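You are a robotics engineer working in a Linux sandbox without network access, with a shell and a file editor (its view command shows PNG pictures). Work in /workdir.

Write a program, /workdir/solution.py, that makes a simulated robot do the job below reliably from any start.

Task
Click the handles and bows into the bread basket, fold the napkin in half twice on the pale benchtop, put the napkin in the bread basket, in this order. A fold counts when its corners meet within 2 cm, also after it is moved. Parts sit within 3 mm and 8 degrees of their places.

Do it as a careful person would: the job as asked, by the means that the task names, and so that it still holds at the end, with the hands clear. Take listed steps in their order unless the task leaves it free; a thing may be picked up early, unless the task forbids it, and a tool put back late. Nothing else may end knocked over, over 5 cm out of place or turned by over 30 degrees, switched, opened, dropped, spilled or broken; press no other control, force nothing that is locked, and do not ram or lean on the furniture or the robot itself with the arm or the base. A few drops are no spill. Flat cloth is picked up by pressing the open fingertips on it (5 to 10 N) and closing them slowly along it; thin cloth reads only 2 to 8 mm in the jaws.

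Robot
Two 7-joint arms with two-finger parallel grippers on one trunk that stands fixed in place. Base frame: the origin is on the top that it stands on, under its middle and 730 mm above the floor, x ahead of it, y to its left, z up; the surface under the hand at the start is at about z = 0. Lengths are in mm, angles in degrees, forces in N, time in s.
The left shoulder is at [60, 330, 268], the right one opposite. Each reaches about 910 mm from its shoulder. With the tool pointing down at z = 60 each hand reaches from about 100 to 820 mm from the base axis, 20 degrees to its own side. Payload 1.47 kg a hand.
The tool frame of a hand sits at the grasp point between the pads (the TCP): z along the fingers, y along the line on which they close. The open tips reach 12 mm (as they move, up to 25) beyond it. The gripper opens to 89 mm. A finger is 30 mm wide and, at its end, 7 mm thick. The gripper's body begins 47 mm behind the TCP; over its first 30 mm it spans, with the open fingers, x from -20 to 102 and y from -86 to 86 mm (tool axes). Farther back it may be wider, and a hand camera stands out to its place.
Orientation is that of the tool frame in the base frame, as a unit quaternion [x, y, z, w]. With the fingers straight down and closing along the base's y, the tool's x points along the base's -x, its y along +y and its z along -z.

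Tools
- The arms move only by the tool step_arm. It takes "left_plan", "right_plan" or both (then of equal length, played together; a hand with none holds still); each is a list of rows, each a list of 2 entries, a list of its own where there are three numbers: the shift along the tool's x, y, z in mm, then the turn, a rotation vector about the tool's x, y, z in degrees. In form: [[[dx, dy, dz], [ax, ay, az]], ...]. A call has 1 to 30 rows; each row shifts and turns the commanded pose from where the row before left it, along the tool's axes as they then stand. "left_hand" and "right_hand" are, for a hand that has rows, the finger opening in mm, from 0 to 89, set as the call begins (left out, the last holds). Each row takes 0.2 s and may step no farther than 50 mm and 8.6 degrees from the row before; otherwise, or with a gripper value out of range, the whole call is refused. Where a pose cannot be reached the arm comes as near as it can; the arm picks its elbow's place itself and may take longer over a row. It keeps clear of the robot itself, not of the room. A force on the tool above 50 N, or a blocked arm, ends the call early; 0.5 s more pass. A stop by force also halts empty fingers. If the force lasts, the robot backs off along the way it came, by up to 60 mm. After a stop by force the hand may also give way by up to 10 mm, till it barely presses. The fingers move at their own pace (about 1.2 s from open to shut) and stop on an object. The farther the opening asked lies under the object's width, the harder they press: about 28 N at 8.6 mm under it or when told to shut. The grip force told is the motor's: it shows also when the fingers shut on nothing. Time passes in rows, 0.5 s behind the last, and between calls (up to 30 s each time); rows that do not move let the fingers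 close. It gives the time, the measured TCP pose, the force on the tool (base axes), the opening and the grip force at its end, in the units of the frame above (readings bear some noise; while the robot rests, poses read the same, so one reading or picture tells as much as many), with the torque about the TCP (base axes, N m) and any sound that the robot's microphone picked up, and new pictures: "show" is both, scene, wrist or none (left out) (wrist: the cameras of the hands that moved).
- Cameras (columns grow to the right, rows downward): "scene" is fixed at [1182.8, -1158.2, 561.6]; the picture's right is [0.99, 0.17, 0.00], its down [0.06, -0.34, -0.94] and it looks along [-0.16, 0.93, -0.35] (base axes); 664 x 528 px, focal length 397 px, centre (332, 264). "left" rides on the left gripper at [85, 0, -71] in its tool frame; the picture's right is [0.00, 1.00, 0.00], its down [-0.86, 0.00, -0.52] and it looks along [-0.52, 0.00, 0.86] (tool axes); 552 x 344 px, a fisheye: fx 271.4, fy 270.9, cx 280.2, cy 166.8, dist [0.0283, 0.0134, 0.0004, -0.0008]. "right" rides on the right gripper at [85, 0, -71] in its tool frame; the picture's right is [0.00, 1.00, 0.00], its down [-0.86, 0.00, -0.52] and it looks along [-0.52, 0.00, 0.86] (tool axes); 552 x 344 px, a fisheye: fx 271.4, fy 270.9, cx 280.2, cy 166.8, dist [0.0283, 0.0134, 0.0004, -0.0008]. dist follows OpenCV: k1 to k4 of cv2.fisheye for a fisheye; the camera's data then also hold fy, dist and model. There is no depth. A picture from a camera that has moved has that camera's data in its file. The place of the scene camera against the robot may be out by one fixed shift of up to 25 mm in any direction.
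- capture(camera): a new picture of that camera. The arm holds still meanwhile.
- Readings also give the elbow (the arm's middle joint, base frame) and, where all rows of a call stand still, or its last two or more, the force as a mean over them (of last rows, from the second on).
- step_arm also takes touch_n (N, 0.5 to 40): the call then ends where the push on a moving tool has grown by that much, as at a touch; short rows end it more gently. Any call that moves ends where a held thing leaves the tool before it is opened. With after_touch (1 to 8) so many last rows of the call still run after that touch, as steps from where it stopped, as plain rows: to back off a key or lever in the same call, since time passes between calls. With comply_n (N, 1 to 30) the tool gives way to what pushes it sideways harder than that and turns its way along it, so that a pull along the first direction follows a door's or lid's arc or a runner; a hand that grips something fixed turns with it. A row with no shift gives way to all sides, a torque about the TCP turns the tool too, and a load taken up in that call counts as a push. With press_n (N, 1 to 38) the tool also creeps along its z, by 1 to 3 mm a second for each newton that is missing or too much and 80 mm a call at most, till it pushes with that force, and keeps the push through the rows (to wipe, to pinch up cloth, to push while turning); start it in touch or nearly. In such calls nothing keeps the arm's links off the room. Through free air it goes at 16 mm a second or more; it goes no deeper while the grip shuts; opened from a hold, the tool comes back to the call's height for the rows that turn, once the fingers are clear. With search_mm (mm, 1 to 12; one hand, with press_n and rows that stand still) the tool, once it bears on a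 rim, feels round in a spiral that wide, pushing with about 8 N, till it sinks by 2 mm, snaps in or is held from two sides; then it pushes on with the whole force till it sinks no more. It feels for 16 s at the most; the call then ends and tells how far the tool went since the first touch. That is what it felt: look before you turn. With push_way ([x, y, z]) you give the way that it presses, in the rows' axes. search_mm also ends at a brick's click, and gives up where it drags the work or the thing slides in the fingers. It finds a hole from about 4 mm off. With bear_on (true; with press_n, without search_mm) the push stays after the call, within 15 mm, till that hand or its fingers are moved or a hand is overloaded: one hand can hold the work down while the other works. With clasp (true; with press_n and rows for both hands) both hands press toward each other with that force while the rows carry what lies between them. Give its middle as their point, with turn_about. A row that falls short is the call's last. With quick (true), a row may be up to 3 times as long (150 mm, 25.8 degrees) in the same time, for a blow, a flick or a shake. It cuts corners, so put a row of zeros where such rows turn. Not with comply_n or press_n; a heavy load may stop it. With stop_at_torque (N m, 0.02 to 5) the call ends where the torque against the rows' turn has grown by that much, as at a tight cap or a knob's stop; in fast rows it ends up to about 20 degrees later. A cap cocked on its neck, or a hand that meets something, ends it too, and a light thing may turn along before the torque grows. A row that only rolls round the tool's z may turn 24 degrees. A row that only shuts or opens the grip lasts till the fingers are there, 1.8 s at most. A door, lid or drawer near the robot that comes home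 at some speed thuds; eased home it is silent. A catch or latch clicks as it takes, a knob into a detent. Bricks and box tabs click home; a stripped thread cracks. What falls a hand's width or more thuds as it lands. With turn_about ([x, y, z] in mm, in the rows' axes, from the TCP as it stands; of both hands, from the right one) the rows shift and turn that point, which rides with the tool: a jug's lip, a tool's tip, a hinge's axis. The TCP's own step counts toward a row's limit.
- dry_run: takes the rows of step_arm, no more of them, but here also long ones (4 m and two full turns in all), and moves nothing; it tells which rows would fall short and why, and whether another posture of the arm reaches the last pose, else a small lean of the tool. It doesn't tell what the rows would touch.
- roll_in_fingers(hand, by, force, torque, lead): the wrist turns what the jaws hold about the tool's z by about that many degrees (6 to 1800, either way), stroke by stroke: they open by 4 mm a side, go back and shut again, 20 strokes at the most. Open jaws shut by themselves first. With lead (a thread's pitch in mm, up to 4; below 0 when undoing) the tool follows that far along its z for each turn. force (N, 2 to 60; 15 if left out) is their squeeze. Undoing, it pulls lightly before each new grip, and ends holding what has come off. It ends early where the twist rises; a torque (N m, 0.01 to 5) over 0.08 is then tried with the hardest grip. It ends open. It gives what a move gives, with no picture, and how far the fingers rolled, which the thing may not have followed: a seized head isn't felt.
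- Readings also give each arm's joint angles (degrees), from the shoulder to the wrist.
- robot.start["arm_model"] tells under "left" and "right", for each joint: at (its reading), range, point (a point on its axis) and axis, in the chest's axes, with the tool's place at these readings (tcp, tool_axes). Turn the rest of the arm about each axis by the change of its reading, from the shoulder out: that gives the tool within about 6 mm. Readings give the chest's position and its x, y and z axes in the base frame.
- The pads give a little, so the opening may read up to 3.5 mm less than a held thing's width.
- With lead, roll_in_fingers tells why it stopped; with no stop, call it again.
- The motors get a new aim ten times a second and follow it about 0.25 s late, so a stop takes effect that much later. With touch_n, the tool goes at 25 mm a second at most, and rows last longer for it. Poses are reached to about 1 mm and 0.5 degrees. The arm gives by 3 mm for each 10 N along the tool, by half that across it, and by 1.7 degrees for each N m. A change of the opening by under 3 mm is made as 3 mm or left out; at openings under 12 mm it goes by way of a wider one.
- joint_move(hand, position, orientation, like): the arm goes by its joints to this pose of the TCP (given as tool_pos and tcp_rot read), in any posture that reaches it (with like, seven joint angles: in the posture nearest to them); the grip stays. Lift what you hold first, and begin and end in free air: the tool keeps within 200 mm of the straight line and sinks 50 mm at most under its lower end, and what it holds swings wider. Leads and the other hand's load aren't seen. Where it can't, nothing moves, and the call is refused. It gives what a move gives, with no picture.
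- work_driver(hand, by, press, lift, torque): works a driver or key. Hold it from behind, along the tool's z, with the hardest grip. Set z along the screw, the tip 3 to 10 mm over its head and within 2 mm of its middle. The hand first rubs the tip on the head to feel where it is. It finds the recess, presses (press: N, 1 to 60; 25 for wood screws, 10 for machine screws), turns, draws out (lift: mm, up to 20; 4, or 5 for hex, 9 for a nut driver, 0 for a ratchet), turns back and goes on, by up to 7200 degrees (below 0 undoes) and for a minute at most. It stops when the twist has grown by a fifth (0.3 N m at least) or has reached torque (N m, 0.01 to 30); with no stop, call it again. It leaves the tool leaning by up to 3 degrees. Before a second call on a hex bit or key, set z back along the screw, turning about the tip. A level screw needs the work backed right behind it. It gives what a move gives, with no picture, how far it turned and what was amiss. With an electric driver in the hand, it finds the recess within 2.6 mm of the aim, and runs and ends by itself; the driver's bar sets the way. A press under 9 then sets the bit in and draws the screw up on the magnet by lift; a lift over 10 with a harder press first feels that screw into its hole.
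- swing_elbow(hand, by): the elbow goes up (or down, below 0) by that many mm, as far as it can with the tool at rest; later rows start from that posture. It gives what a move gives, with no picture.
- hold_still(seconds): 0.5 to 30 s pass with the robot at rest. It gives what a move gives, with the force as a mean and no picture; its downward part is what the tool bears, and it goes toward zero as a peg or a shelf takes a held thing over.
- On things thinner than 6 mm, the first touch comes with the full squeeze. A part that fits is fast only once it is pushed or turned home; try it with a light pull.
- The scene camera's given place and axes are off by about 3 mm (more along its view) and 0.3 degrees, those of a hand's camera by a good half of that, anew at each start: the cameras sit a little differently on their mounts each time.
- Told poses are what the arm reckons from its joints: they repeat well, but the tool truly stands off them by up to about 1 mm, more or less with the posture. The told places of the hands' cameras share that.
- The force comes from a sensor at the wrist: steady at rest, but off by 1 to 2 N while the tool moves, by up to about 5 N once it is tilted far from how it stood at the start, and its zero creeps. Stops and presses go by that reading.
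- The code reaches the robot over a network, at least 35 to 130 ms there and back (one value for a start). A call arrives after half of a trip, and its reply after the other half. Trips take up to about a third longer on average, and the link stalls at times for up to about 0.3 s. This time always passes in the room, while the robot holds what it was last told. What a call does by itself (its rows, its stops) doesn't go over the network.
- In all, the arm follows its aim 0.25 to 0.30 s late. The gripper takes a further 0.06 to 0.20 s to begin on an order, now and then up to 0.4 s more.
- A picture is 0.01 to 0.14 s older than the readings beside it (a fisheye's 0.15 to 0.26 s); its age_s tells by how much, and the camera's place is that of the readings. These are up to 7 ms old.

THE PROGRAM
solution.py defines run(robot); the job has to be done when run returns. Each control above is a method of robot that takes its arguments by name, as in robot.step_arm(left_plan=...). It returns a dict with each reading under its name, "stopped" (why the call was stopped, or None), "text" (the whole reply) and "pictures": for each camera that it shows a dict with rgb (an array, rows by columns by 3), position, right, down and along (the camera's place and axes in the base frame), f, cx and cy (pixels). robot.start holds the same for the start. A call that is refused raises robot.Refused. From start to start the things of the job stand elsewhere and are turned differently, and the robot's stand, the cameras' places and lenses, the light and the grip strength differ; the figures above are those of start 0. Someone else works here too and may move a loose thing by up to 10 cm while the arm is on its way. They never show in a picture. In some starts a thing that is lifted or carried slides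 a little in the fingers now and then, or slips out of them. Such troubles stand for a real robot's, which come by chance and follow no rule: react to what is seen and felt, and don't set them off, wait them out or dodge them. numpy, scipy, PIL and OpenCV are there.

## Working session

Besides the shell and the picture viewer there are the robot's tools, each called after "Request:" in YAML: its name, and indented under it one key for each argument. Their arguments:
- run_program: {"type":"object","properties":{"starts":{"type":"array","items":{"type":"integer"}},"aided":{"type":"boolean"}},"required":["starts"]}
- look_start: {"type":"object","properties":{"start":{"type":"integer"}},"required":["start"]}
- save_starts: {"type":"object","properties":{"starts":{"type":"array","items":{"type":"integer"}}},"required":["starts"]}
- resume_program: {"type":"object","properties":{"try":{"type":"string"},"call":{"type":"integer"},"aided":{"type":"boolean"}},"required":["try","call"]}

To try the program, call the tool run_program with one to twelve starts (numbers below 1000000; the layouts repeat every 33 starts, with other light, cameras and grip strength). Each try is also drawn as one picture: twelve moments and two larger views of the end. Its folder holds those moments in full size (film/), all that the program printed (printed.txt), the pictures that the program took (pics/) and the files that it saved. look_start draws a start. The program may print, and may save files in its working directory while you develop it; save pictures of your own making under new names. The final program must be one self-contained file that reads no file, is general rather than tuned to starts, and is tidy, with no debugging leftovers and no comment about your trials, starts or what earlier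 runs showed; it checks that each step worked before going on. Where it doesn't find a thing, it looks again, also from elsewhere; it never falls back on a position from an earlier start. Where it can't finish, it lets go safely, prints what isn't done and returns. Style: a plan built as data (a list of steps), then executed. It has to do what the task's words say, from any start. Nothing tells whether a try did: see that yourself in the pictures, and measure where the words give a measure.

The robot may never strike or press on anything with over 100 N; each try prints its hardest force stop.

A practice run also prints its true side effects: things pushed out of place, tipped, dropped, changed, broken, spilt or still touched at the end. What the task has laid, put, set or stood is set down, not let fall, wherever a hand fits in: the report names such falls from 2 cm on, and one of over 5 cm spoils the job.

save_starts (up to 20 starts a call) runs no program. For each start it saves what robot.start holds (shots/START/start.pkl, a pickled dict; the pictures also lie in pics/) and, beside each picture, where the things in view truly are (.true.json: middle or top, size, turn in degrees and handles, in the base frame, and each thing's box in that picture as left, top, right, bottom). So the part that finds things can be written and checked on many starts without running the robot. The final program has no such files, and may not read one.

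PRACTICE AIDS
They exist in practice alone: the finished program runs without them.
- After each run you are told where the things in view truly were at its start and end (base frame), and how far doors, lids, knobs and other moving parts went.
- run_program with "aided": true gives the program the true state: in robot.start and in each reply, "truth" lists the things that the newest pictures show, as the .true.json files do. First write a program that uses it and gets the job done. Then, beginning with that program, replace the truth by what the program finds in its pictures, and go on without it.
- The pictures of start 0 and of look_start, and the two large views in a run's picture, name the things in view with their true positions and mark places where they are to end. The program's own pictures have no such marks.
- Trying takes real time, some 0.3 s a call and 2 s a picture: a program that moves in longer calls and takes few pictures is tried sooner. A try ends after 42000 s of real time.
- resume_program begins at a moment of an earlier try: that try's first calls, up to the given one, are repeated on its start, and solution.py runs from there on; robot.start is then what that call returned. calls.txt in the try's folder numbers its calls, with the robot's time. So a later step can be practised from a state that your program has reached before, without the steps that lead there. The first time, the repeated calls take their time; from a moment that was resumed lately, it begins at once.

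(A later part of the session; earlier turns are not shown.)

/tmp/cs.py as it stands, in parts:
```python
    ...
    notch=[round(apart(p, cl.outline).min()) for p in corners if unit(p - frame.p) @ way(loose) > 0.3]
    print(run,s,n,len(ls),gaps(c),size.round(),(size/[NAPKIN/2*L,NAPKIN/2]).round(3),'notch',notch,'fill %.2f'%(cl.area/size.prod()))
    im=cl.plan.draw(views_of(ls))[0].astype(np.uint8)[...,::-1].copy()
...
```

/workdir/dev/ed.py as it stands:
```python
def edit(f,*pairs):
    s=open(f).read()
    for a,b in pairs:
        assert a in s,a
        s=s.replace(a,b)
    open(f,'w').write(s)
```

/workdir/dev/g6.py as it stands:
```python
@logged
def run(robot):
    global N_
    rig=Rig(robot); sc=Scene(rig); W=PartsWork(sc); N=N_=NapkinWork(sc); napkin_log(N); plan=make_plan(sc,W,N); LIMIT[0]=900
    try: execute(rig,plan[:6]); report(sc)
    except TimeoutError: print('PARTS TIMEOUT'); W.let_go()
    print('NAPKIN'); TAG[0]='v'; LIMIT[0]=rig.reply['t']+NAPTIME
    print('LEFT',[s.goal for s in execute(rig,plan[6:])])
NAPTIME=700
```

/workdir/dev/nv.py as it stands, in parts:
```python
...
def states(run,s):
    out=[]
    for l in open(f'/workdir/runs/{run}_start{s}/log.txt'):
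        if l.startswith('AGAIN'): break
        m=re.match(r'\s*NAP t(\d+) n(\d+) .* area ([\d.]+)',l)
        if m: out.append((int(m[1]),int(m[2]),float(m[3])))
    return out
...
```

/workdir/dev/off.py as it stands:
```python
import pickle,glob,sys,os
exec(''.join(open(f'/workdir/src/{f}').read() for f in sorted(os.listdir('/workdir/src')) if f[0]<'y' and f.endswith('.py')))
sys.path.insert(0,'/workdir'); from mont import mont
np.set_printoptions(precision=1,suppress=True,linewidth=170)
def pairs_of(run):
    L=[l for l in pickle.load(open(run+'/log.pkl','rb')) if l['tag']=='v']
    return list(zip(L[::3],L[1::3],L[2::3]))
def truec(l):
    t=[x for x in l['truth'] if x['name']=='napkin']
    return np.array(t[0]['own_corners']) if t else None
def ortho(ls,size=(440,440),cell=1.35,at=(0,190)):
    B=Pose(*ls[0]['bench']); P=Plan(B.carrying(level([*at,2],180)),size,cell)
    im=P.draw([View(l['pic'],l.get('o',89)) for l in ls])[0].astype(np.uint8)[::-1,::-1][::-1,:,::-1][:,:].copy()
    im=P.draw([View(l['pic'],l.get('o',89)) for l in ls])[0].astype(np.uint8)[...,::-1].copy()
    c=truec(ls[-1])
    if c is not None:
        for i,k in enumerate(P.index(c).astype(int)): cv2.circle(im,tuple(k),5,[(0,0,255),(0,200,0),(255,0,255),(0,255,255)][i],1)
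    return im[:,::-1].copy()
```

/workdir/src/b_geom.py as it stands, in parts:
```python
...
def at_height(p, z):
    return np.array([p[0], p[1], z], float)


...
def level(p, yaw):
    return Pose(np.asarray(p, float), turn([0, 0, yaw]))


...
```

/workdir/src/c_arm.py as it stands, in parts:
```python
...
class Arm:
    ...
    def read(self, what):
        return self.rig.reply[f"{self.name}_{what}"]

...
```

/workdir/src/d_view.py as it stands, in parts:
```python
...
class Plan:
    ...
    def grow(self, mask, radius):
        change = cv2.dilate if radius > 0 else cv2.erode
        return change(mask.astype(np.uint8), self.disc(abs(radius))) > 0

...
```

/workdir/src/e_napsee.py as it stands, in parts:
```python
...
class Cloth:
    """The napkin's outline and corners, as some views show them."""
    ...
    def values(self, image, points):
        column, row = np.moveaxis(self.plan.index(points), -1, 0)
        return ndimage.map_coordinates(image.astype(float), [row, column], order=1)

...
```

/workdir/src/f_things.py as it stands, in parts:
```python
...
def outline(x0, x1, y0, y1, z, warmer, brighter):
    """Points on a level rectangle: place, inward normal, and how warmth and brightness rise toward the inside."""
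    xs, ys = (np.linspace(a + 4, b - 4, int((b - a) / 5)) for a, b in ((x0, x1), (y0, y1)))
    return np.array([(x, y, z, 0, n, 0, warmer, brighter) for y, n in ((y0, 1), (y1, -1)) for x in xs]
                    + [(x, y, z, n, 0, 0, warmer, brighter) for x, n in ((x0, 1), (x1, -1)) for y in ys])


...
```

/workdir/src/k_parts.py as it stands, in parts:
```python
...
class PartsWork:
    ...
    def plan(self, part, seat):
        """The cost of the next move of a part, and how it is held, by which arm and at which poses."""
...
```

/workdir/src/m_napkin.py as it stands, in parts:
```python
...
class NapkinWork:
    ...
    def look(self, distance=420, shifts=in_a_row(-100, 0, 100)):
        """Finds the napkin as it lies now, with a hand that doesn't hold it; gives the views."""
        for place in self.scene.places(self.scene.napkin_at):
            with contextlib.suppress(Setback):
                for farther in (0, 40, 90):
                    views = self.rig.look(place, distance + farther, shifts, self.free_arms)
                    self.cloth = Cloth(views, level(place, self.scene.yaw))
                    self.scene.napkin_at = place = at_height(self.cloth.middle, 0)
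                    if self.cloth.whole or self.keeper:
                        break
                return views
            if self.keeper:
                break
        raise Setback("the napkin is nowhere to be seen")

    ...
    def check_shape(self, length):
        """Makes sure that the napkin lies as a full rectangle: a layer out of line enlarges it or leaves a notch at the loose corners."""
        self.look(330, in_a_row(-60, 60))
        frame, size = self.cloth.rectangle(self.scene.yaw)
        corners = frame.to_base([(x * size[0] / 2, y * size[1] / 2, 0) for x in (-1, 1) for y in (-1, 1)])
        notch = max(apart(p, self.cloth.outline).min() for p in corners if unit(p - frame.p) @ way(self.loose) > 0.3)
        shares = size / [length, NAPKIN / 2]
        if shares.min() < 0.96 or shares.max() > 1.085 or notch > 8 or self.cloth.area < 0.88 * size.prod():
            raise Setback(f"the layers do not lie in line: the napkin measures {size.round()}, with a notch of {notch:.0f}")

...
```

View /workdir/v/cs.png

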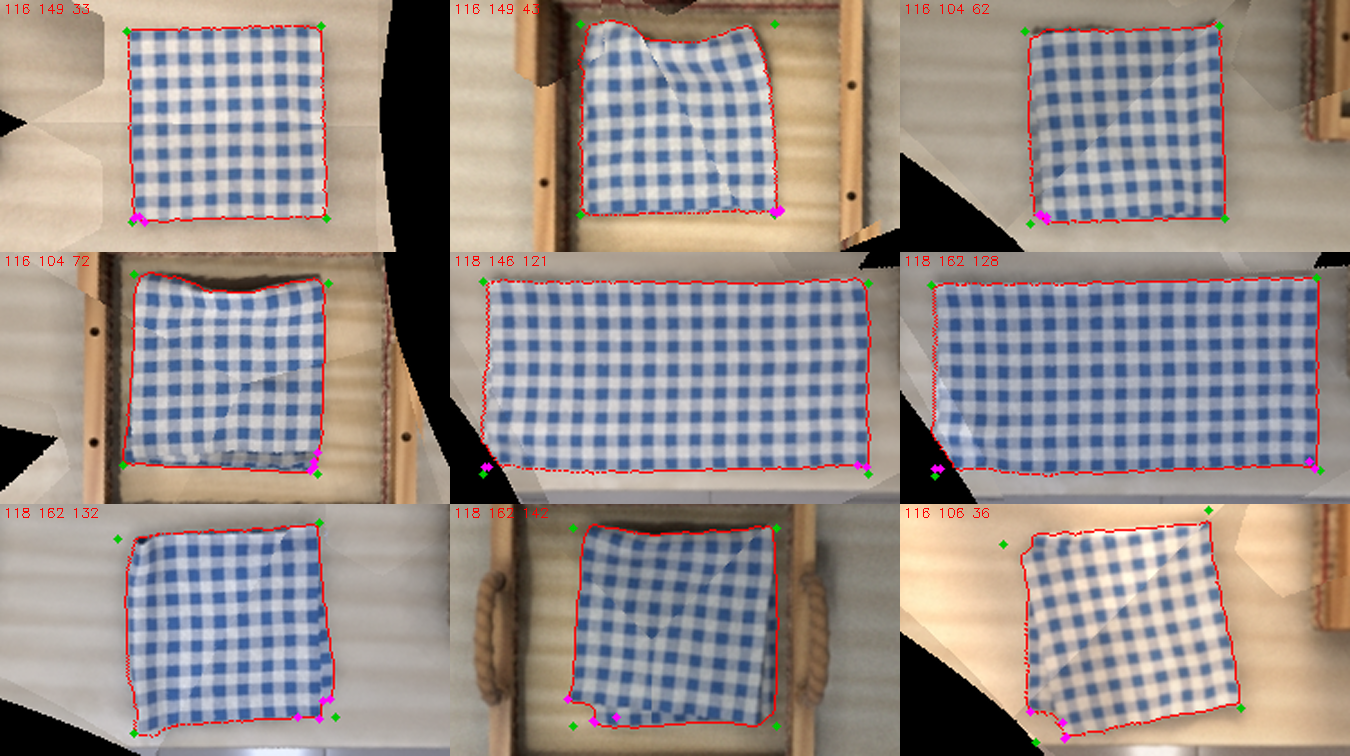

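```bash
cd /workdir && cat src/d_view.py; grep -n "whole" src/*.py dev/*.py | head -20
```

```text
# ---------------------------------------------------------------- pictures

CAMERA = Pose(np.array([85, 0, -71]), np.array([[0, -0.857, -0.515], [1, 0, 0], [0, -0.515, 0.857]]))      # in the tool frame


class View:
    """A hand camera's picture with its place."""

    def __init__(self, picture, opening, mount=level([0, 0, 0], 0)):
        self.rgb = picture["rgb"].astype(np.float32)
        self.eye = Pose(np.array(picture["position"], float),
                        np.transpose([picture["right"], picture["down"], picture["along"]])).carrying(mount)
        self.focal = np.array([picture["f"], picture.get("fy", picture["f"])])
        self.centre = np.array([picture["cx"], picture["cy"]])
        self.dist = picture["dist"]
        self.tones = np.dstack([log_ratio(self.rgb, 1, 2), np.log(self.rgb.mean(-1) + 6)])      # warmth and brightness
        self.free = np.ones(self.rgb.shape[:2], np.float32)      # where the hand itself isn't in the way
        half, tip, tool = opening / 2, tip_depth(opening), self.eye.carrying(CAMERA.inverse())
        finger = [(x, y, z) for x in (-16, 16) for y, z in ((half, tip), (half + 8, tip), (half, -40), (half + 20, -25))]
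        knuckle = [(x, y, z) for x in (-22, 22) for y, z in ((half, -28), (half + 20, -30), (0, -50), (52 + opening / 3, -58), (0, -70))]
        for part, side in itertools.product((finger, knuckle), (1, -1)):
            self.hide(tool.to_base(np.multiply(part, [1, side, 1])))

    def hide(self, points):
        """Leaves out the part of the picture that some points span."""
        hull = cv2.convexHull(self.pixels(points).astype(np.int32))
        cv2.polylines(cv2.fillPoly(self.free, [hull], 0), [hull], True, 0, 10)

    def spread(self, angle):
        return 1 + sum(k * angle ** (2 * i + 2) for i, k in enumerate(self.dist))

    def pixels(self, points):
        own = self.eye.to_own(points)
        off = norm(own[..., :2]) + 1e-9
        angle = np.arctan2(off, own[..., 2])
        return self.centre + self.focal * own[..., :2] * (angle * self.spread(angle) / off)[..., None]

    def rays(self, pixels):
        flat = (np.asarray(pixels, float) - self.centre) / self.focal
        off = angle = norm(flat) + 1e-9
        for _ in range(6):
            angle = off / self.spread(angle)
        own = np.concatenate([flat * (np.sin(angle) / off)[..., None], np.cos(angle)[..., None]], -1)
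        return own @ self.eye.R.T

    def on_level(self, pixels, z):
        rays = self.rays(pixels)
        return self.eye.p + rays * ((z - self.eye.p[2]) / np.minimum(rays[..., 2:], -1e-3))

    def sample(self, points, image=None):
        """The picture's values at a grid of points; zero outside it."""
        at = self.pixels(points).astype(np.float32)
        return cv2.remap(self.rgb if image is None else image, at[..., 0], at[..., 1], cv2.INTER_LINEAR)

    def shows(self, points):
        return self.sample(points, self.free).min() > 0.9


class Plan:
    """A level grid of points, for redrawing views as seen from straight above."""

    def __init__(self, frame, size, cell):
        self.frame, self.cell = frame, cell
        self.half = np.array(size) / 2
        x, y = np.meshgrid(*(np.arange(-h, h + cell / 2, cell) for h in self.half))
        self.points = frame.to_base(np.dstack([x, y, 0 * x]))

    def place(self, column_row):
        flat = np.asarray(column_row, float) * self.cell - self.half
        return self.frame.to_base(np.concatenate([flat, 0 * flat[..., :1]], -1))

    def index(self, points):
        return (self.frame.to_own(points)[..., :2] + self.half) / self.cell

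    def disc(self, radius):
        size = 2 * round(radius / self.cell) + 1
        return cv2.getStructuringElement(cv2.MORPH_ELLIPSE, (size, size))

    def grow(self, mask, radius):
        change = cv2.dilate if radius > 0 else cv2.erode
        return change(mask.astype(np.uint8), self.disc(abs(radius))) > 0

    def draw(self, views):
        """Each point's colour from the view that is nearest to it, and where any view shows it."""
        rgb, best = np.zeros(self.points.shape, np.float32), np.full(self.points.shape[:2], np.inf)
        for view in views:
            far = np.where(view.sample(self.points, view.free) > 0.99, norm(self.points - view.eye.p), np.inf)
            rgb[far < best] = view.sample(self.points)[far < best]
            best = np.minimum(best, far)
        return rgb, np.isfinite(best)


def log_ratio(rgb, over, under):
    return np.log((rgb[..., over] + 6) / (rgb[..., under] + 6))


def blur(image, sigma):
    return cv2.GaussianBlur(np.asarray(image, np.float32), (0, 0), sigma)


def largest(mask):
    labels, count = ndimage.label(mask)
    return labels == 1 + np.argmax(np.bincount(labels.ravel(), minlength=2)[1:]) if count else mask


src/e_napsee.py:40:        self.whole = self.seen[plan.grow(self.mask, 8)].all() and not self.mask[[0, -1]].any() and not self.mask[:, [0, -1]].any()
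src/e_napsee.py:47:        """Points along the weave, and a count that goes up by one with each check and is whole on the lines between them."""
src/m_napkin.py:78:                    if self.cloth.whole or self.keeper:
src/m_napkin.py:538:    """Whether a good half of the napkin lies flat and whole behind a hem."""
dev/old_napkin.py:59:            if self.cloth.whole:
dev/old_napkin2.py:53:            if self.cloth.whole:
dev/old_napkin2.py:317:    """Pairs of pinches on the centre line, where the half of the napkin at some hem lies flat and whole."""
dev/old_napkin3.py:71:            if self.cloth.whole or arms:
dev/old_napkin4.py:65:            if self.cloth.whole or arms:
dev/old_napkin4.py:371:    """The frames of those hems behind which a good half of the napkin lies flat and whole."""
dev/old_napkin5.py:62:            if self.cloth.whole or arms:
dev/old_napkin5.py:360:    """The frames of those hems behind which a good half of the napkin lies flat and whole."""
dev/old_napkin6.py:67:                    if self.cloth.whole or len(free) == 1:
dev/old_napkin6.py:415:    """Whether a hem runs along a heading, with a good half of the napkin flat and whole behind it."""
dev/old_napkin7.py:70:                    if self.cloth.whole or len(free) == 1:
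dev/old_napkin7.py:475:    """Whether a hem runs along a heading, with a good half of the napkin flat and whole behind it."""
dev/old_napsee5.py:38:        self.whole = self.seen[plan.grow(self.mask, 8)].all() and not self.mask[[0, -1]].any() and not self.mask[:, [0, -1]].any()
```

```bash
cd /workdir && python3 - <<'E'
exec(open('dev/ed.py').read())
edit('src/e_napsee.py',("        self.whole = self.seen[plan.grow(self.mask, 8)].all() and not self.mask[[0, -1]].any() and not self.mask[:, [0, -1]].any()\n",
"        unseen = plan.grow(~np.pad(self.seen[1:-1, 1:-1], 1), 8)\n        self.cut = self.outline[self.values(unseen, self.outline) > 0]      # where the views end before the napkin does\n"))
edit('src/m_napkin.py',("""                for farther in (0, 40, 90):
                    views = self.rig.look(place, distance + farther, shifts, self.free_arms)
                    self.cloth = Cloth(views, level(place, self.scene.yaw))
                    self.scene.napkin_at = place = at_height(self.cloth.middle, 0)
                    if self.cloth.whole or self.keeper:
                        break
                return views
""","""                views, target = [], place
                for _ in range(3):
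                    views += self.rig.look(target, distance, shifts, self.free_arms)
                    self.cloth = Cloth(views, level(place, self.scene.yaw))
                    self.scene.napkin_at = place = at_height(self.cloth.middle, 0)
                    if self.keeper or not len(self.cloth.cut):
                        break
                    target = at_height(place + self.cloth.cut[len(self.cloth.cut) // 2], 0) / 2
                return views
"""),("notch > 8 or","notch > 11 or"))
E
cat dev/mockspread.py; cat >> /tmp/cs.py <<'E'
E
sed -i 's/gaps(c),size.round()/len(cl.cut),gaps(c),size.round()/' /tmp/cs.py; python3 /tmp/cs.py; python3 dev/mocknap.py 0 4 14 17 18 20
```

```text
import sys,time
exec(open('/workdir/dev/mock.py').read()); exec(open('/workdir/dev/nv.py').read().split('\n',1)[1])
def I(v): return str(np.round(v).astype(int).tolist()).replace(' ','')
def one(run,s,k=0,folded=False,hangs=0):
    m,rig,scene=mock(s%33); N=NapkinWork(scene); N.loose,N.hangs=(scene.yaw-90 if folded else None),hangs; rig.flip_cost=6
    ls=entries(run,s,states(run,s)[k][1]); rig.bench=scene.area=Pose(*ls[0]['bench']); rig.truth=ls[-1]['truth']; c=tc(rig)
    vs=views_of(ls); N.cloth=Cloth(vs,level(c.mean(0)*[1,1,0],scene.yaw)); cs=agreeing(vs,N.cloth.plan.frame); N.hem=front_hem(N.cloth,cs,scene.yaw) if N.cloth.cover>OPEN else None
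    out=[]; g=N.pinch
    N.pinch=lambda arm,pose,w:(out.append(arm.name[0]+' '+which(rig,pose.p)),g(arm,pose,w))
    t=time.process_time()
    for move,*a in N.next_moves(cs):
        try: move(*a); out.append(move.__name__); break
        except OutOfReach: out.append('no '+move.__name__)
        except Setback as e: out.append(str(e)); break
    print(s,k,'cover %.2f'%N.cloth.cover,' '.join(f'{which(rig,c.p)}/{c.score:.2f}' for c in cs),N.hem and (round(apart(N.hem[0].p,N.hem[1].p)),is_neat(N.hem),flat_behind(N.cloth,N.hem)),out,'cpu %.1f'%(time.process_time()-t))
if __name__=='__main__':
    for a in eval(sys.argv[1]): one(*a)
116 149 33 2 0 [3, 9, 2, 6, 5, 10] [162. 160.] [1.1 1. ] notch [4] fill 1.00
116 149 43 2 0 [6, 5, 3, 4, 7, 6] [162. 159.] [1.1 1. ] notch [5] fill 0.93
116 104 62 2 0 [5, 17, 10, 13, 9, 10] [162. 161.] [1.1 1. ] notch [9] fill 0.99
116 104 72 3 0 [6, 17, 17, 12, 12, 11] [162. 159.] [1.1 1. ] notch [6] fill 0.97
118 146 121 3 31 [8, 318, 315, 310, 307, 3] [320. 159.] [1. 1.] notch [13, 6] fill 0.99
118 162 128 3 32 [7, 316, 312, 312, 308, 4] [320. 160.] [1. 1.] notch [16, 5] fill 0.98
118 162 132 2 0 [19, 15, 18, 8, 31, 24] [169. 162.] [1.1 1.1] notch [13] fill 0.97
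118 162 142 3 0 [27, 29, 43, 3, 19, 18] [170. 165.] [1.1 1.1] notch [19] fill 0.96
116 106 36 2 0 [37, 37, 30, 2, 14, 15] [173. 167.] [1.1 1.1] notch [22] fill 0.92
layout 0
  fold1    ok cpu 0.2 sim 39
  fold2    ok cpu 0.8 sim 37[('left', [(8, 0), (-36, 0), (8, -155), (8, 25)])]
  basket   ok cpu 0.1 sim 28['right'] [28. 98.  0.]
layout 4
  fold1    ok cpu 0.2 sim 39
  fold2    ok cpu 1.0 sim 37[('left', [(7, 0), (52, -180), (-37, 0), (7, 25)])]
  basket   ok cpu 0.1 sim 28['right'] [28. 98.  0.]
layout 14
  fold1    ok cpu 0.3 sim 39
  fold2    ok cpu 1.8 sim 37[('left', [(7, 0), (-36, 0), (7, 25), (52, -180)])]
  basket   ok cpu 0.1 sim 28['right'] [28. 98.  0.]
layout 17
  fold1    ok cpu 0.2 sim 39
  fold2    ok cpu 0.9 sim 37[('left', [(-37, 0), (53, -180), (7, 25), (7, -155)])]
  basket   ok cpu 0.1 sim 29['left'] [-17.  98.   0.]
layout 18
  fold1    ok cpu 0.2 sim 39
  fold2    ok cpu 1.2 sim 37[('left', [(7, 0), (-37, 0), (52, -180), (7, 25)])]
  basket   ok cpu 0.1 sim 28['right'] [28. 98.  0.]
layout 20
  fold1    ok cpu 0.2 sim 39
  fold2    ok cpu 0.8 sim 37[('left', [(8, 0), (8, -180), (53, -180), (8, 25)])]
  basket   ok cpu 0.1 sim 28['right'] [28. 98.  0.]
```

```bash
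cd /workdir && python3 - <<'E'
exec(open('/workdir/dev/nv.py').read())
print(states(118,162)); print(states(116,104)); print(states(116,149))
E
cat dev/ts.py
```

```text
[(783, 96, 0.28), (822, 99, 0.24), (874, 102, 0.77), (909, 108, 0.83), (940, 111, 0.79), (970, 117, 0.82), (1039, 120, 0.97), (1113, 128, 0.54), (1172, 132, 0.28), (1196, 136, 0.28), (1245, 142, 0.29)]
[(87, 17, 0.28), (120, 20, 0.16), (165, 23, 0.51), (208, 26, 0.53), (255, 29, 0.86), (298, 32, 0.76), (341, 35, 0.86), (386, 38, 0.79), (430, 41, 0.85), (476, 44, 0.77), (526, 47, 0.89), (587, 50, 0.89), (667, 58, 0.53), (719, 62, 0.28), (737, 66, 0.28), (781, 72, 0.27)]
[(82, 12, 0.32), (106, 15, 0.13), (157, 18, 0.96), (238, 21, 0.93), (320, 29, 0.54), (383, 33, 0.28), (404, 37, 0.28), (452, 43, 0.26)]
class TrueScene:
    def __init__(self,rig,T,handles=False):
        self.rig=rig; self.basket=true_basket(T) if any('centre' in t for t in find(T,'bread basket')) else rig.bench.carrying(level([310,215,0],0)); b=find(T,'handle board'); self.board=level(at_height(b[0]['centre'],0),b[0]['yaw']) if b else rig.bench.carrying(level([-320,160,0],0))
        self.napkin_at=np.array(find(T,'napkin')[0]['centre'],float) if find(T,'napkin') else rig.bench.to_base([0,330,0]); self.yaw=heading(rig.bench.R[:,0]); self.area=rig.bench
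        k=self.basket
        self.boxes=[Box(self.board.lifted_to(11),(130,60,11))]+[Box(k.carrying(level(turn([0,0,a])@[117.5,0,23],a)),(7.5,125,23)) for a in(0,90,180,270)]
        self.boxes+=[Box(k.carrying(level([x,0,73],0)),(7,47,28)) for x in(-117.5,117.5)]+[Box(k.carrying(level([0,117.5,54],0)),(95,11,9))]
        rig.boxes=self.boxes
    def forget_heap(self): pass
    def find_basket(self): pass
    def places(self,*f): return [at_height(p,0) for p in f]+list(self.rig.bench.to_base(LOOKOUTS))
    def basket_gap(self,p): return np.abs(self.basket.to_own(p)[...,:2]).max(-1)-125
def fullstart(robot):
    rig=Rig(robot); T=robot.start['truth']; rig.bench=true_bench(T); import sys; sys.stdout=open('log.txt','w',buffering=1)
    cap=robot.capture
    def see(arm):
        r=cap(camera=arm.name); rig.truth=r.get('truth'); rig.pic=r['pictures'][arm.name]; keep(rig,'v',o=arm.opening); return View(rig.pic,arm.opening)
    rig.see=see
    return rig,TrueScene(rig,T)
def which(rig,p):
    if not find(rig.truth,"napkin"): return "?"
    c=tc(rig); d=apart(c,p); return f'c{d.argmin()}:{d.min():.0f}'
def rescene(robot,bench=(559,36,135)):
    robot.start.setdefault('arm_model',MODEL); r=robot.hold_still(seconds=0.5); r.pop('pictures',None); robot.start.update(r)
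    rig=Rig(robot); B=rig.bench=level([*bench[:2],0],bench[2]); k=B.to_base([310,215,23])
    T=[dict(name='bread basket',centre=k,yaw=bench[2])]; cap=robot.capture
    def see(arm):
        r=cap(camera=arm.name); rig.truth=r.get('truth'); rig.pic=r['pictures'][arm.name]; keep(rig,'v',o=arm.opening); return View(rig.pic,arm.opening)
    rig.see=see
    return rig,TrueScene(rig,T)
def c4(rig,tag,cam='right'):
    for c in (cam,'scene'):
        r=rig.robot.capture(camera=c); t=find(r['truth'],'napkin')
        if t: break
    c=rig.bench.to_own(np.array(t[0]['own_corners'])); d=norm(c[:,None]-c)
    print(f'  {tag:8s}',str(c.round().astype(int).tolist()).replace(' ',''),'max %.0f'%d.max(),[a.opening for a in rig.arms if not a.parked])
    return c
```

```bash
cd /workdir && python3 dev/mockspread.py "[(118,162,10,True),(116,104,15,True),(116,149,7,True),(118,162,8,True),(118,162,7,True),(118,146,0),(118,136,0)]"; python3 - <<'E'
exec(open('/workdir/dev/nv.py').read())
print(states(118,146)); print(states(118,136))
E
```

```text
162 10 cover 0.29 c0:1/0.94 c0:145/0.92 c3:201/0.88 None ['r c3:47', 'dangle'] cpu 1.5
104 15 cover 0.27 c0:157/0.90 c3:144/0.90 c3:207/0.88 None ['r c3:45', 'dangle'] cpu 0.9
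149 7 cover 0.26 c3:2/0.95 c1:153/0.91 c0:150/0.87 None ['l c1:124', 'dangle'] cpu 1.1
162 8 cover 0.28 c0:0/0.93 c1:138/0.91 None ['r c3:106', 'dangle'] cpu 2.7
162 7 cover 0.54 c1:153/0.98 c0:1/0.98 c2:155/0.98 None ['l c1:59', 'dangle'] cpu 1.5
146 0 cover 0.32 c2:1/0.98 c0:1/0.93 c3:4/0.87 None ['no hang_by_pair', 'r c0:29', 'draw_out'] cpu 0.9
136 0 cover 0.25 c2:2/0.99 c2:113/0.93 c0:2/0.90 c0:59/0.83 None ['no hang_by_pair', 'l c0:27', 'draw_out'] cpu 0.2
[(779, 89, 0.32), (810, 92, 0.24), (863, 95, 0.78), (895, 101, 0.79), (926, 104, 0.76), (955, 110, 0.79), (1026, 113, 0.97), (1101, 121, 0.53), (1136, 127, 0.53), (1182, 132, 0.3), (1246, 135, 0.64), (1292, 138, 0.82), (1331, 147, 0.84), (1395, 150, 0.97), (1456, 153, 0.79)]
[(770, 94, 0.25), (800, 97, 0.23), (853, 102, 0.34), (875, 105, 0.4), (921, 110, 0.29), (982, 113, 0.43), (1035, 118, 0.53), (1083, 121, 0.82), (1109, 127, 0.81), (1173, 130, 0.87), (1204, 139, 0.87), (1288, 148, 0.89), (1357, 151, 0.93), (1445, 154, 0.87)]
```

```bash
cd /workdir && sed -i 's/^NAPTIME=700/NAPTIME=1100/' dev/g6.py && ./mk.sh dev/dbg.py dev/plog.py dev/plog2.py dev/ts.py dev/nlog.py dev/g6.py; python3 dev/mockparts.py 0 2>&1 | tail -5; cat dev/plog2.py | head -60; grep -n "def logged" -A32 dev/*.py | head -60
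```

```text
UNDEFINED N_ check 2534
UNDEFINED N_ check 2534
checked
DUPLICATE BENCH_EDGES
DUPLICATE LOOP
SHADOWED Rig /workdir/dev/dbg.py
SHADOWED Rig /workdir/dev/plog.py
SHADOWED PartsWork /workdir/dev/plog2.py
SHADOWED PartsWork /workdir/dev/plog2.py
SHADOWED Rig /workdir/dev/plog2.py
SHADOWED Rig /workdir/dev/plog2.py
SHADOWED Rig /workdir/dev/plog2.py
Traceback (most recent call last):
  File "/workdir/dev/mockparts.py", line 33, in <module>
    with contextlib.redirect_stdout(o): left=execute(rig,parts_steps(W))
                                                         ^^^^^^^^^^^
NameError: name 'parts_steps' is not defined
def lam(P): return tilt(-P.R[:,2])*np.sign(-P.R[2,0])
def after(cls,name,fn):
    old=getattr(cls,name)
    def new(self,*a,**k):
        TAG[0]=name; r=old(self,*a,**k)
        try: fn(self,r,*a,**k)
        except Exception as e: print('logerr',name,repr(e))
        return r
    setattr(cls,name,new)
def T(W): return '%.0f'%W.rig.reply['t']
def herr(h):
    ts=TRUTH.get('rope handle',[]); c=h.to_base([0,0,21.5]); t=min(ts,key=lambda t:norm(t['centre']-c))
    return 't%.0f(%d) d%s y%.0f at%s'%(tilt(h.R[:,2]),t['tilt'],F(t['centre']-c),wrap(t['yaw']+90-heading(h.R[:,0]),180),I(t['centre']))
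def gname(g): return [k for k in ('BY_TOP','BY_FOOT','BY_LOOPS','BY_STEM','BY_ROPE') if globals()[k] is g][0][3:].lower()
after(PartsWork,'take',lambda W,part,parts,seat:print(' ',T(W),'take',gname(W.grip),W.arm.name[0],'l%.0f'%lam(W.arm.pose),'hold',I([W.held.to_base(W.grip.point)[0],24-W.held.to_base(W.grip.point)[2]]),'o',W.arm.opening,berr(part) if W.kind is not HANDLE else herr(part) if W.grip is not BY_TOP else '','firm'*int(W.firm)))
_m=PartsWork.measure
def measure(W):
    h=W.held; TAG[0]='measure'; _m(W)
    try:
        if W.grip is BY_LOOPS: LOG[-1].update(prior=tuple(h),held=tuple(W.held)); print('   measure',F(W.held.p-h.p),berr(W.arm.pose.carrying(W.held)),'firm'*int(W.firm))
    except Exception as e: print('logerr measure',repr(e))
PartsWork.measure=measure
after(PartsWork,'approach',lambda W,r,arm,pose,back,**k:print('    approach l%.0f short %.1f'%(lam(pose),r),'t%.0f'%tilt(arm.pose.carrying(W.held).R[:,2]) if W.arm else '') if abs(r)>1.5 or 'beyond' in k else None)
after(PartsWork,'lay',lambda W,r,*st:print('   laid',W.laid and I(W.rig.bench.to_own(W.laid[0])[:2])))
_f=PartsWork.feel_in
def feel_in(W,pose,seat):
    g=W.rig.glide; Z=[]; axes=(W.scene.basket.R@seat.place.R).T[:2]
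    def glide(arm,*p,**k):
        r=g(arm,*p,**k)
        if k.get('touch_n')==4: Z.append(np.r_[axes@(arm.pose.p-pose.p),arm.pose.p[2]-pose.p[2]])
        return r
    W.rig.glide=glide
    try: return _f(W,pose,seat)
    finally:
        del W.rig.glide; OUT.setdefault('dabs',[]).append((seat.name,Z))
        try: print('   dabs',T(W),len(Z),' '.join(F(z) for z in Z[:2]+Z[2:][-3:]),'o',W.arm.opening,'basket',err('bread basket',W.scene.basket))
        except Exception as e: print('logerr dabs',repr(e))
PartsWork.feel_in=feel_in
after(PartsWork,'press',lambda W,r,arm,*p:print('   pressed',p[-1],T(W),W.rig.snapped,'dz %.1f'%(arm.pose.carrying(W.held).p[2]-46) if W.arm else 'z %.0f'%arm.pose.p[2]))
def tyaw(b):
    t=min(TRUTH['twine bow'],key=lambda t:apart(t['centre'],b.p)); return 'Y%d'%wrap(t['yaw']-[k for k in TRUTH['bread basket'] if 'centre' in k][0]['yaw'],180)
after(Scene,'look_at_bows',lambda S,r,place,d:print('   see',[berr(b)+' '+(tyaw(b) if place[2]>50 else '') for b in r]) if d!=200 or place[2]>50 else None)
after(PartsWork,'straighten',lambda W,r,b:print('   straightened',T(W)))
after(Scene,'fallen_handle_near',lambda S,r,place,d,*a:print('   fallen',d,herr(r)) if d<300 else None)
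_sw=Rig.swing_to
def swing_to(R,arm,pose,*o):
    try: _sw(R,arm,pose,*o)
    except Setback as e: print('   sw',e,np.degrees(arm.joints).round().tolist()); raise
Rig.swing_to=swing_to
def report(sc):
    TAG[0]='end'; sc.find_basket(); b=[t for t in TRUTH['bread basket'] if 'centre' in t][0]; K=level(at_height(b['centre'],0),b['yaw'])
    print('END',T(sc),'basket',I(sc.rig.bench.to_own(K.p)[:2]),round(wrap(b['yaw']-sc.yaw)),[I(K.to_own(t['centre']))+'y%dt%d'%(wrap(t['yaw']-b['yaw'],180),t['tilt']) for t in sc.rig.truth if t['name'] in('rope handle','twine bow')])

_c2=Rig.call; LIMIT=[1300]
def _lim(self,control,**a):
    if self.reply['t']>LIMIT[0]: LIMIT[0]=1e9; raise TimeoutError('limit')
    return _c2(self,control,**a)
Rig.call=_lim

_c3=Rig.call
dev/plog.py:30:def logged(fn):
dev/plog.py-31-    def run(robot):
dev/plog.py-32-        out=sys.stdout; sys.stdout=open('log.txt','w',buffering=1); t0=time.process_time()
dev/plog.py-33-        for t in robot.start.get('truth') or []: TRUTH.setdefault(t['name'],[]).append(t)
dev/plog.py-34-        try: guarded(fn)(Recorder(robot))
dev/plog.py-35-        finally:
dev/plog.py-36-            print('cpu %.0f'%(time.process_time()-t0)); pickle.dump(LOG,open('log.pkl','wb')); pickle.dump(OUT,open('out.pkl','wb')); pickle.dump((robot.start,CALLS),open('calls.pkl','wb')); sys.stdout=out
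dev/plog.py-37-    return run
```

```bash
cd /workdir && sed -i 's/execute(rig,parts_steps(W))/execute(rig,make_plan(W.scene,W,NapkinWork(W.scene))[1:6])/' dev/mockparts.py && cat dev/mockparts.py | tail -14; python3 dev/mockparts.py 0 14 17 2>&1 | tail -8; python3 dev/mockspread.py "[(118,146,0),(118,136,11),(118,146,3)]"
```

```text
        else: world.append(sc.basket.carrying(SEATS[len(sc.filled)].place))
        PartsWork.release(W)
    def press(arm,*p):
        PartsWork.press(W,arm,*p)
        if len(p)>1: rig.snapped=True; world.pop()
    def approach(arm,pose,back,beyond=0,**k):
        try: PartsWork.approach(W,arm,pose,back,**k)
        except Setback:
            print('AP',arm.name,rig.bench.to_own(pose.p).round(),round(tilt(-pose.R[:,2])),W.strain(arm,pose),arm.strain(arm.above(pose.shifted(20*back),pose),pose.shifted(20*back),pose)); raise
        return 0
    W.feel_in=lambda pose,seat:(approach(W.arm,pose,UP),setattr(rig,'snapped',W.kind is HANDLE)); W.approach=approach; W.press=press; W.take=take; W.release=release; t0=time.time()
    import io; o=io.StringIO()
    with contextlib.redirect_stdout(o): left=execute(rig,make_plan(W.scene,W,NapkinWork(W.scene))[1:6])
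    print(' '.join(x.split('done:')[0] for x in o.getvalue().split('\n')),end=''); print(n,'left',len(left),'t %.0f'%m.s['t'],'calls',m.calls,'cpu %.0f'%(time.time()-t0))
  h r t0 l40 1;   h r t93 l-43 1;   b r t52 l-34 1;   b r t90 l-50 1;   b r t180 l30 0;lay t90 z24 [-440.  360.];  b r t90 l-40 1; 0 left 0 t 348 calls 207 cpu 26
  h r t0 l0 1;   h r t93 l-53 1;   b l t90 l-40 1;   b r t50 l-33 1;   b r t180 l-60 0;lay t90 z23 [-520.  320.];  b r t90 l-60 1; 14 left 0 t 344 calls 205 cpu 26
  h l t0 l0 1;   h r t93 l13 0;layh [-520.  120.    9.];  h l t93 l-43 1;   b l t0 l0 1;   b l t90 l-30 1;   b l t90 l-40 1; 17 left 0 t 344 calls 204 cpu 28
146 0 cover 0.32 c2:1/0.98 c0:1/0.93 c3:4/0.87 None ['no hang_by_pair', 'r c0:29', 'draw_out'] cpu 1.0
136 11 cover 0.89 c1:3/0.97 c3:28/0.95 c0:43/0.95 c2:7/0.95 (299, np.False_, np.True_) ['l c2:23', 'r c1:31', 'hang_by_hem'] cpu 0.3
146 3 cover 0.79 c2:0/0.97 c1:2/0.93 (288, np.False_, np.False_) ['l c1:31', 'r c2:29', 'hang_by_hem'] cpu 0.5
```

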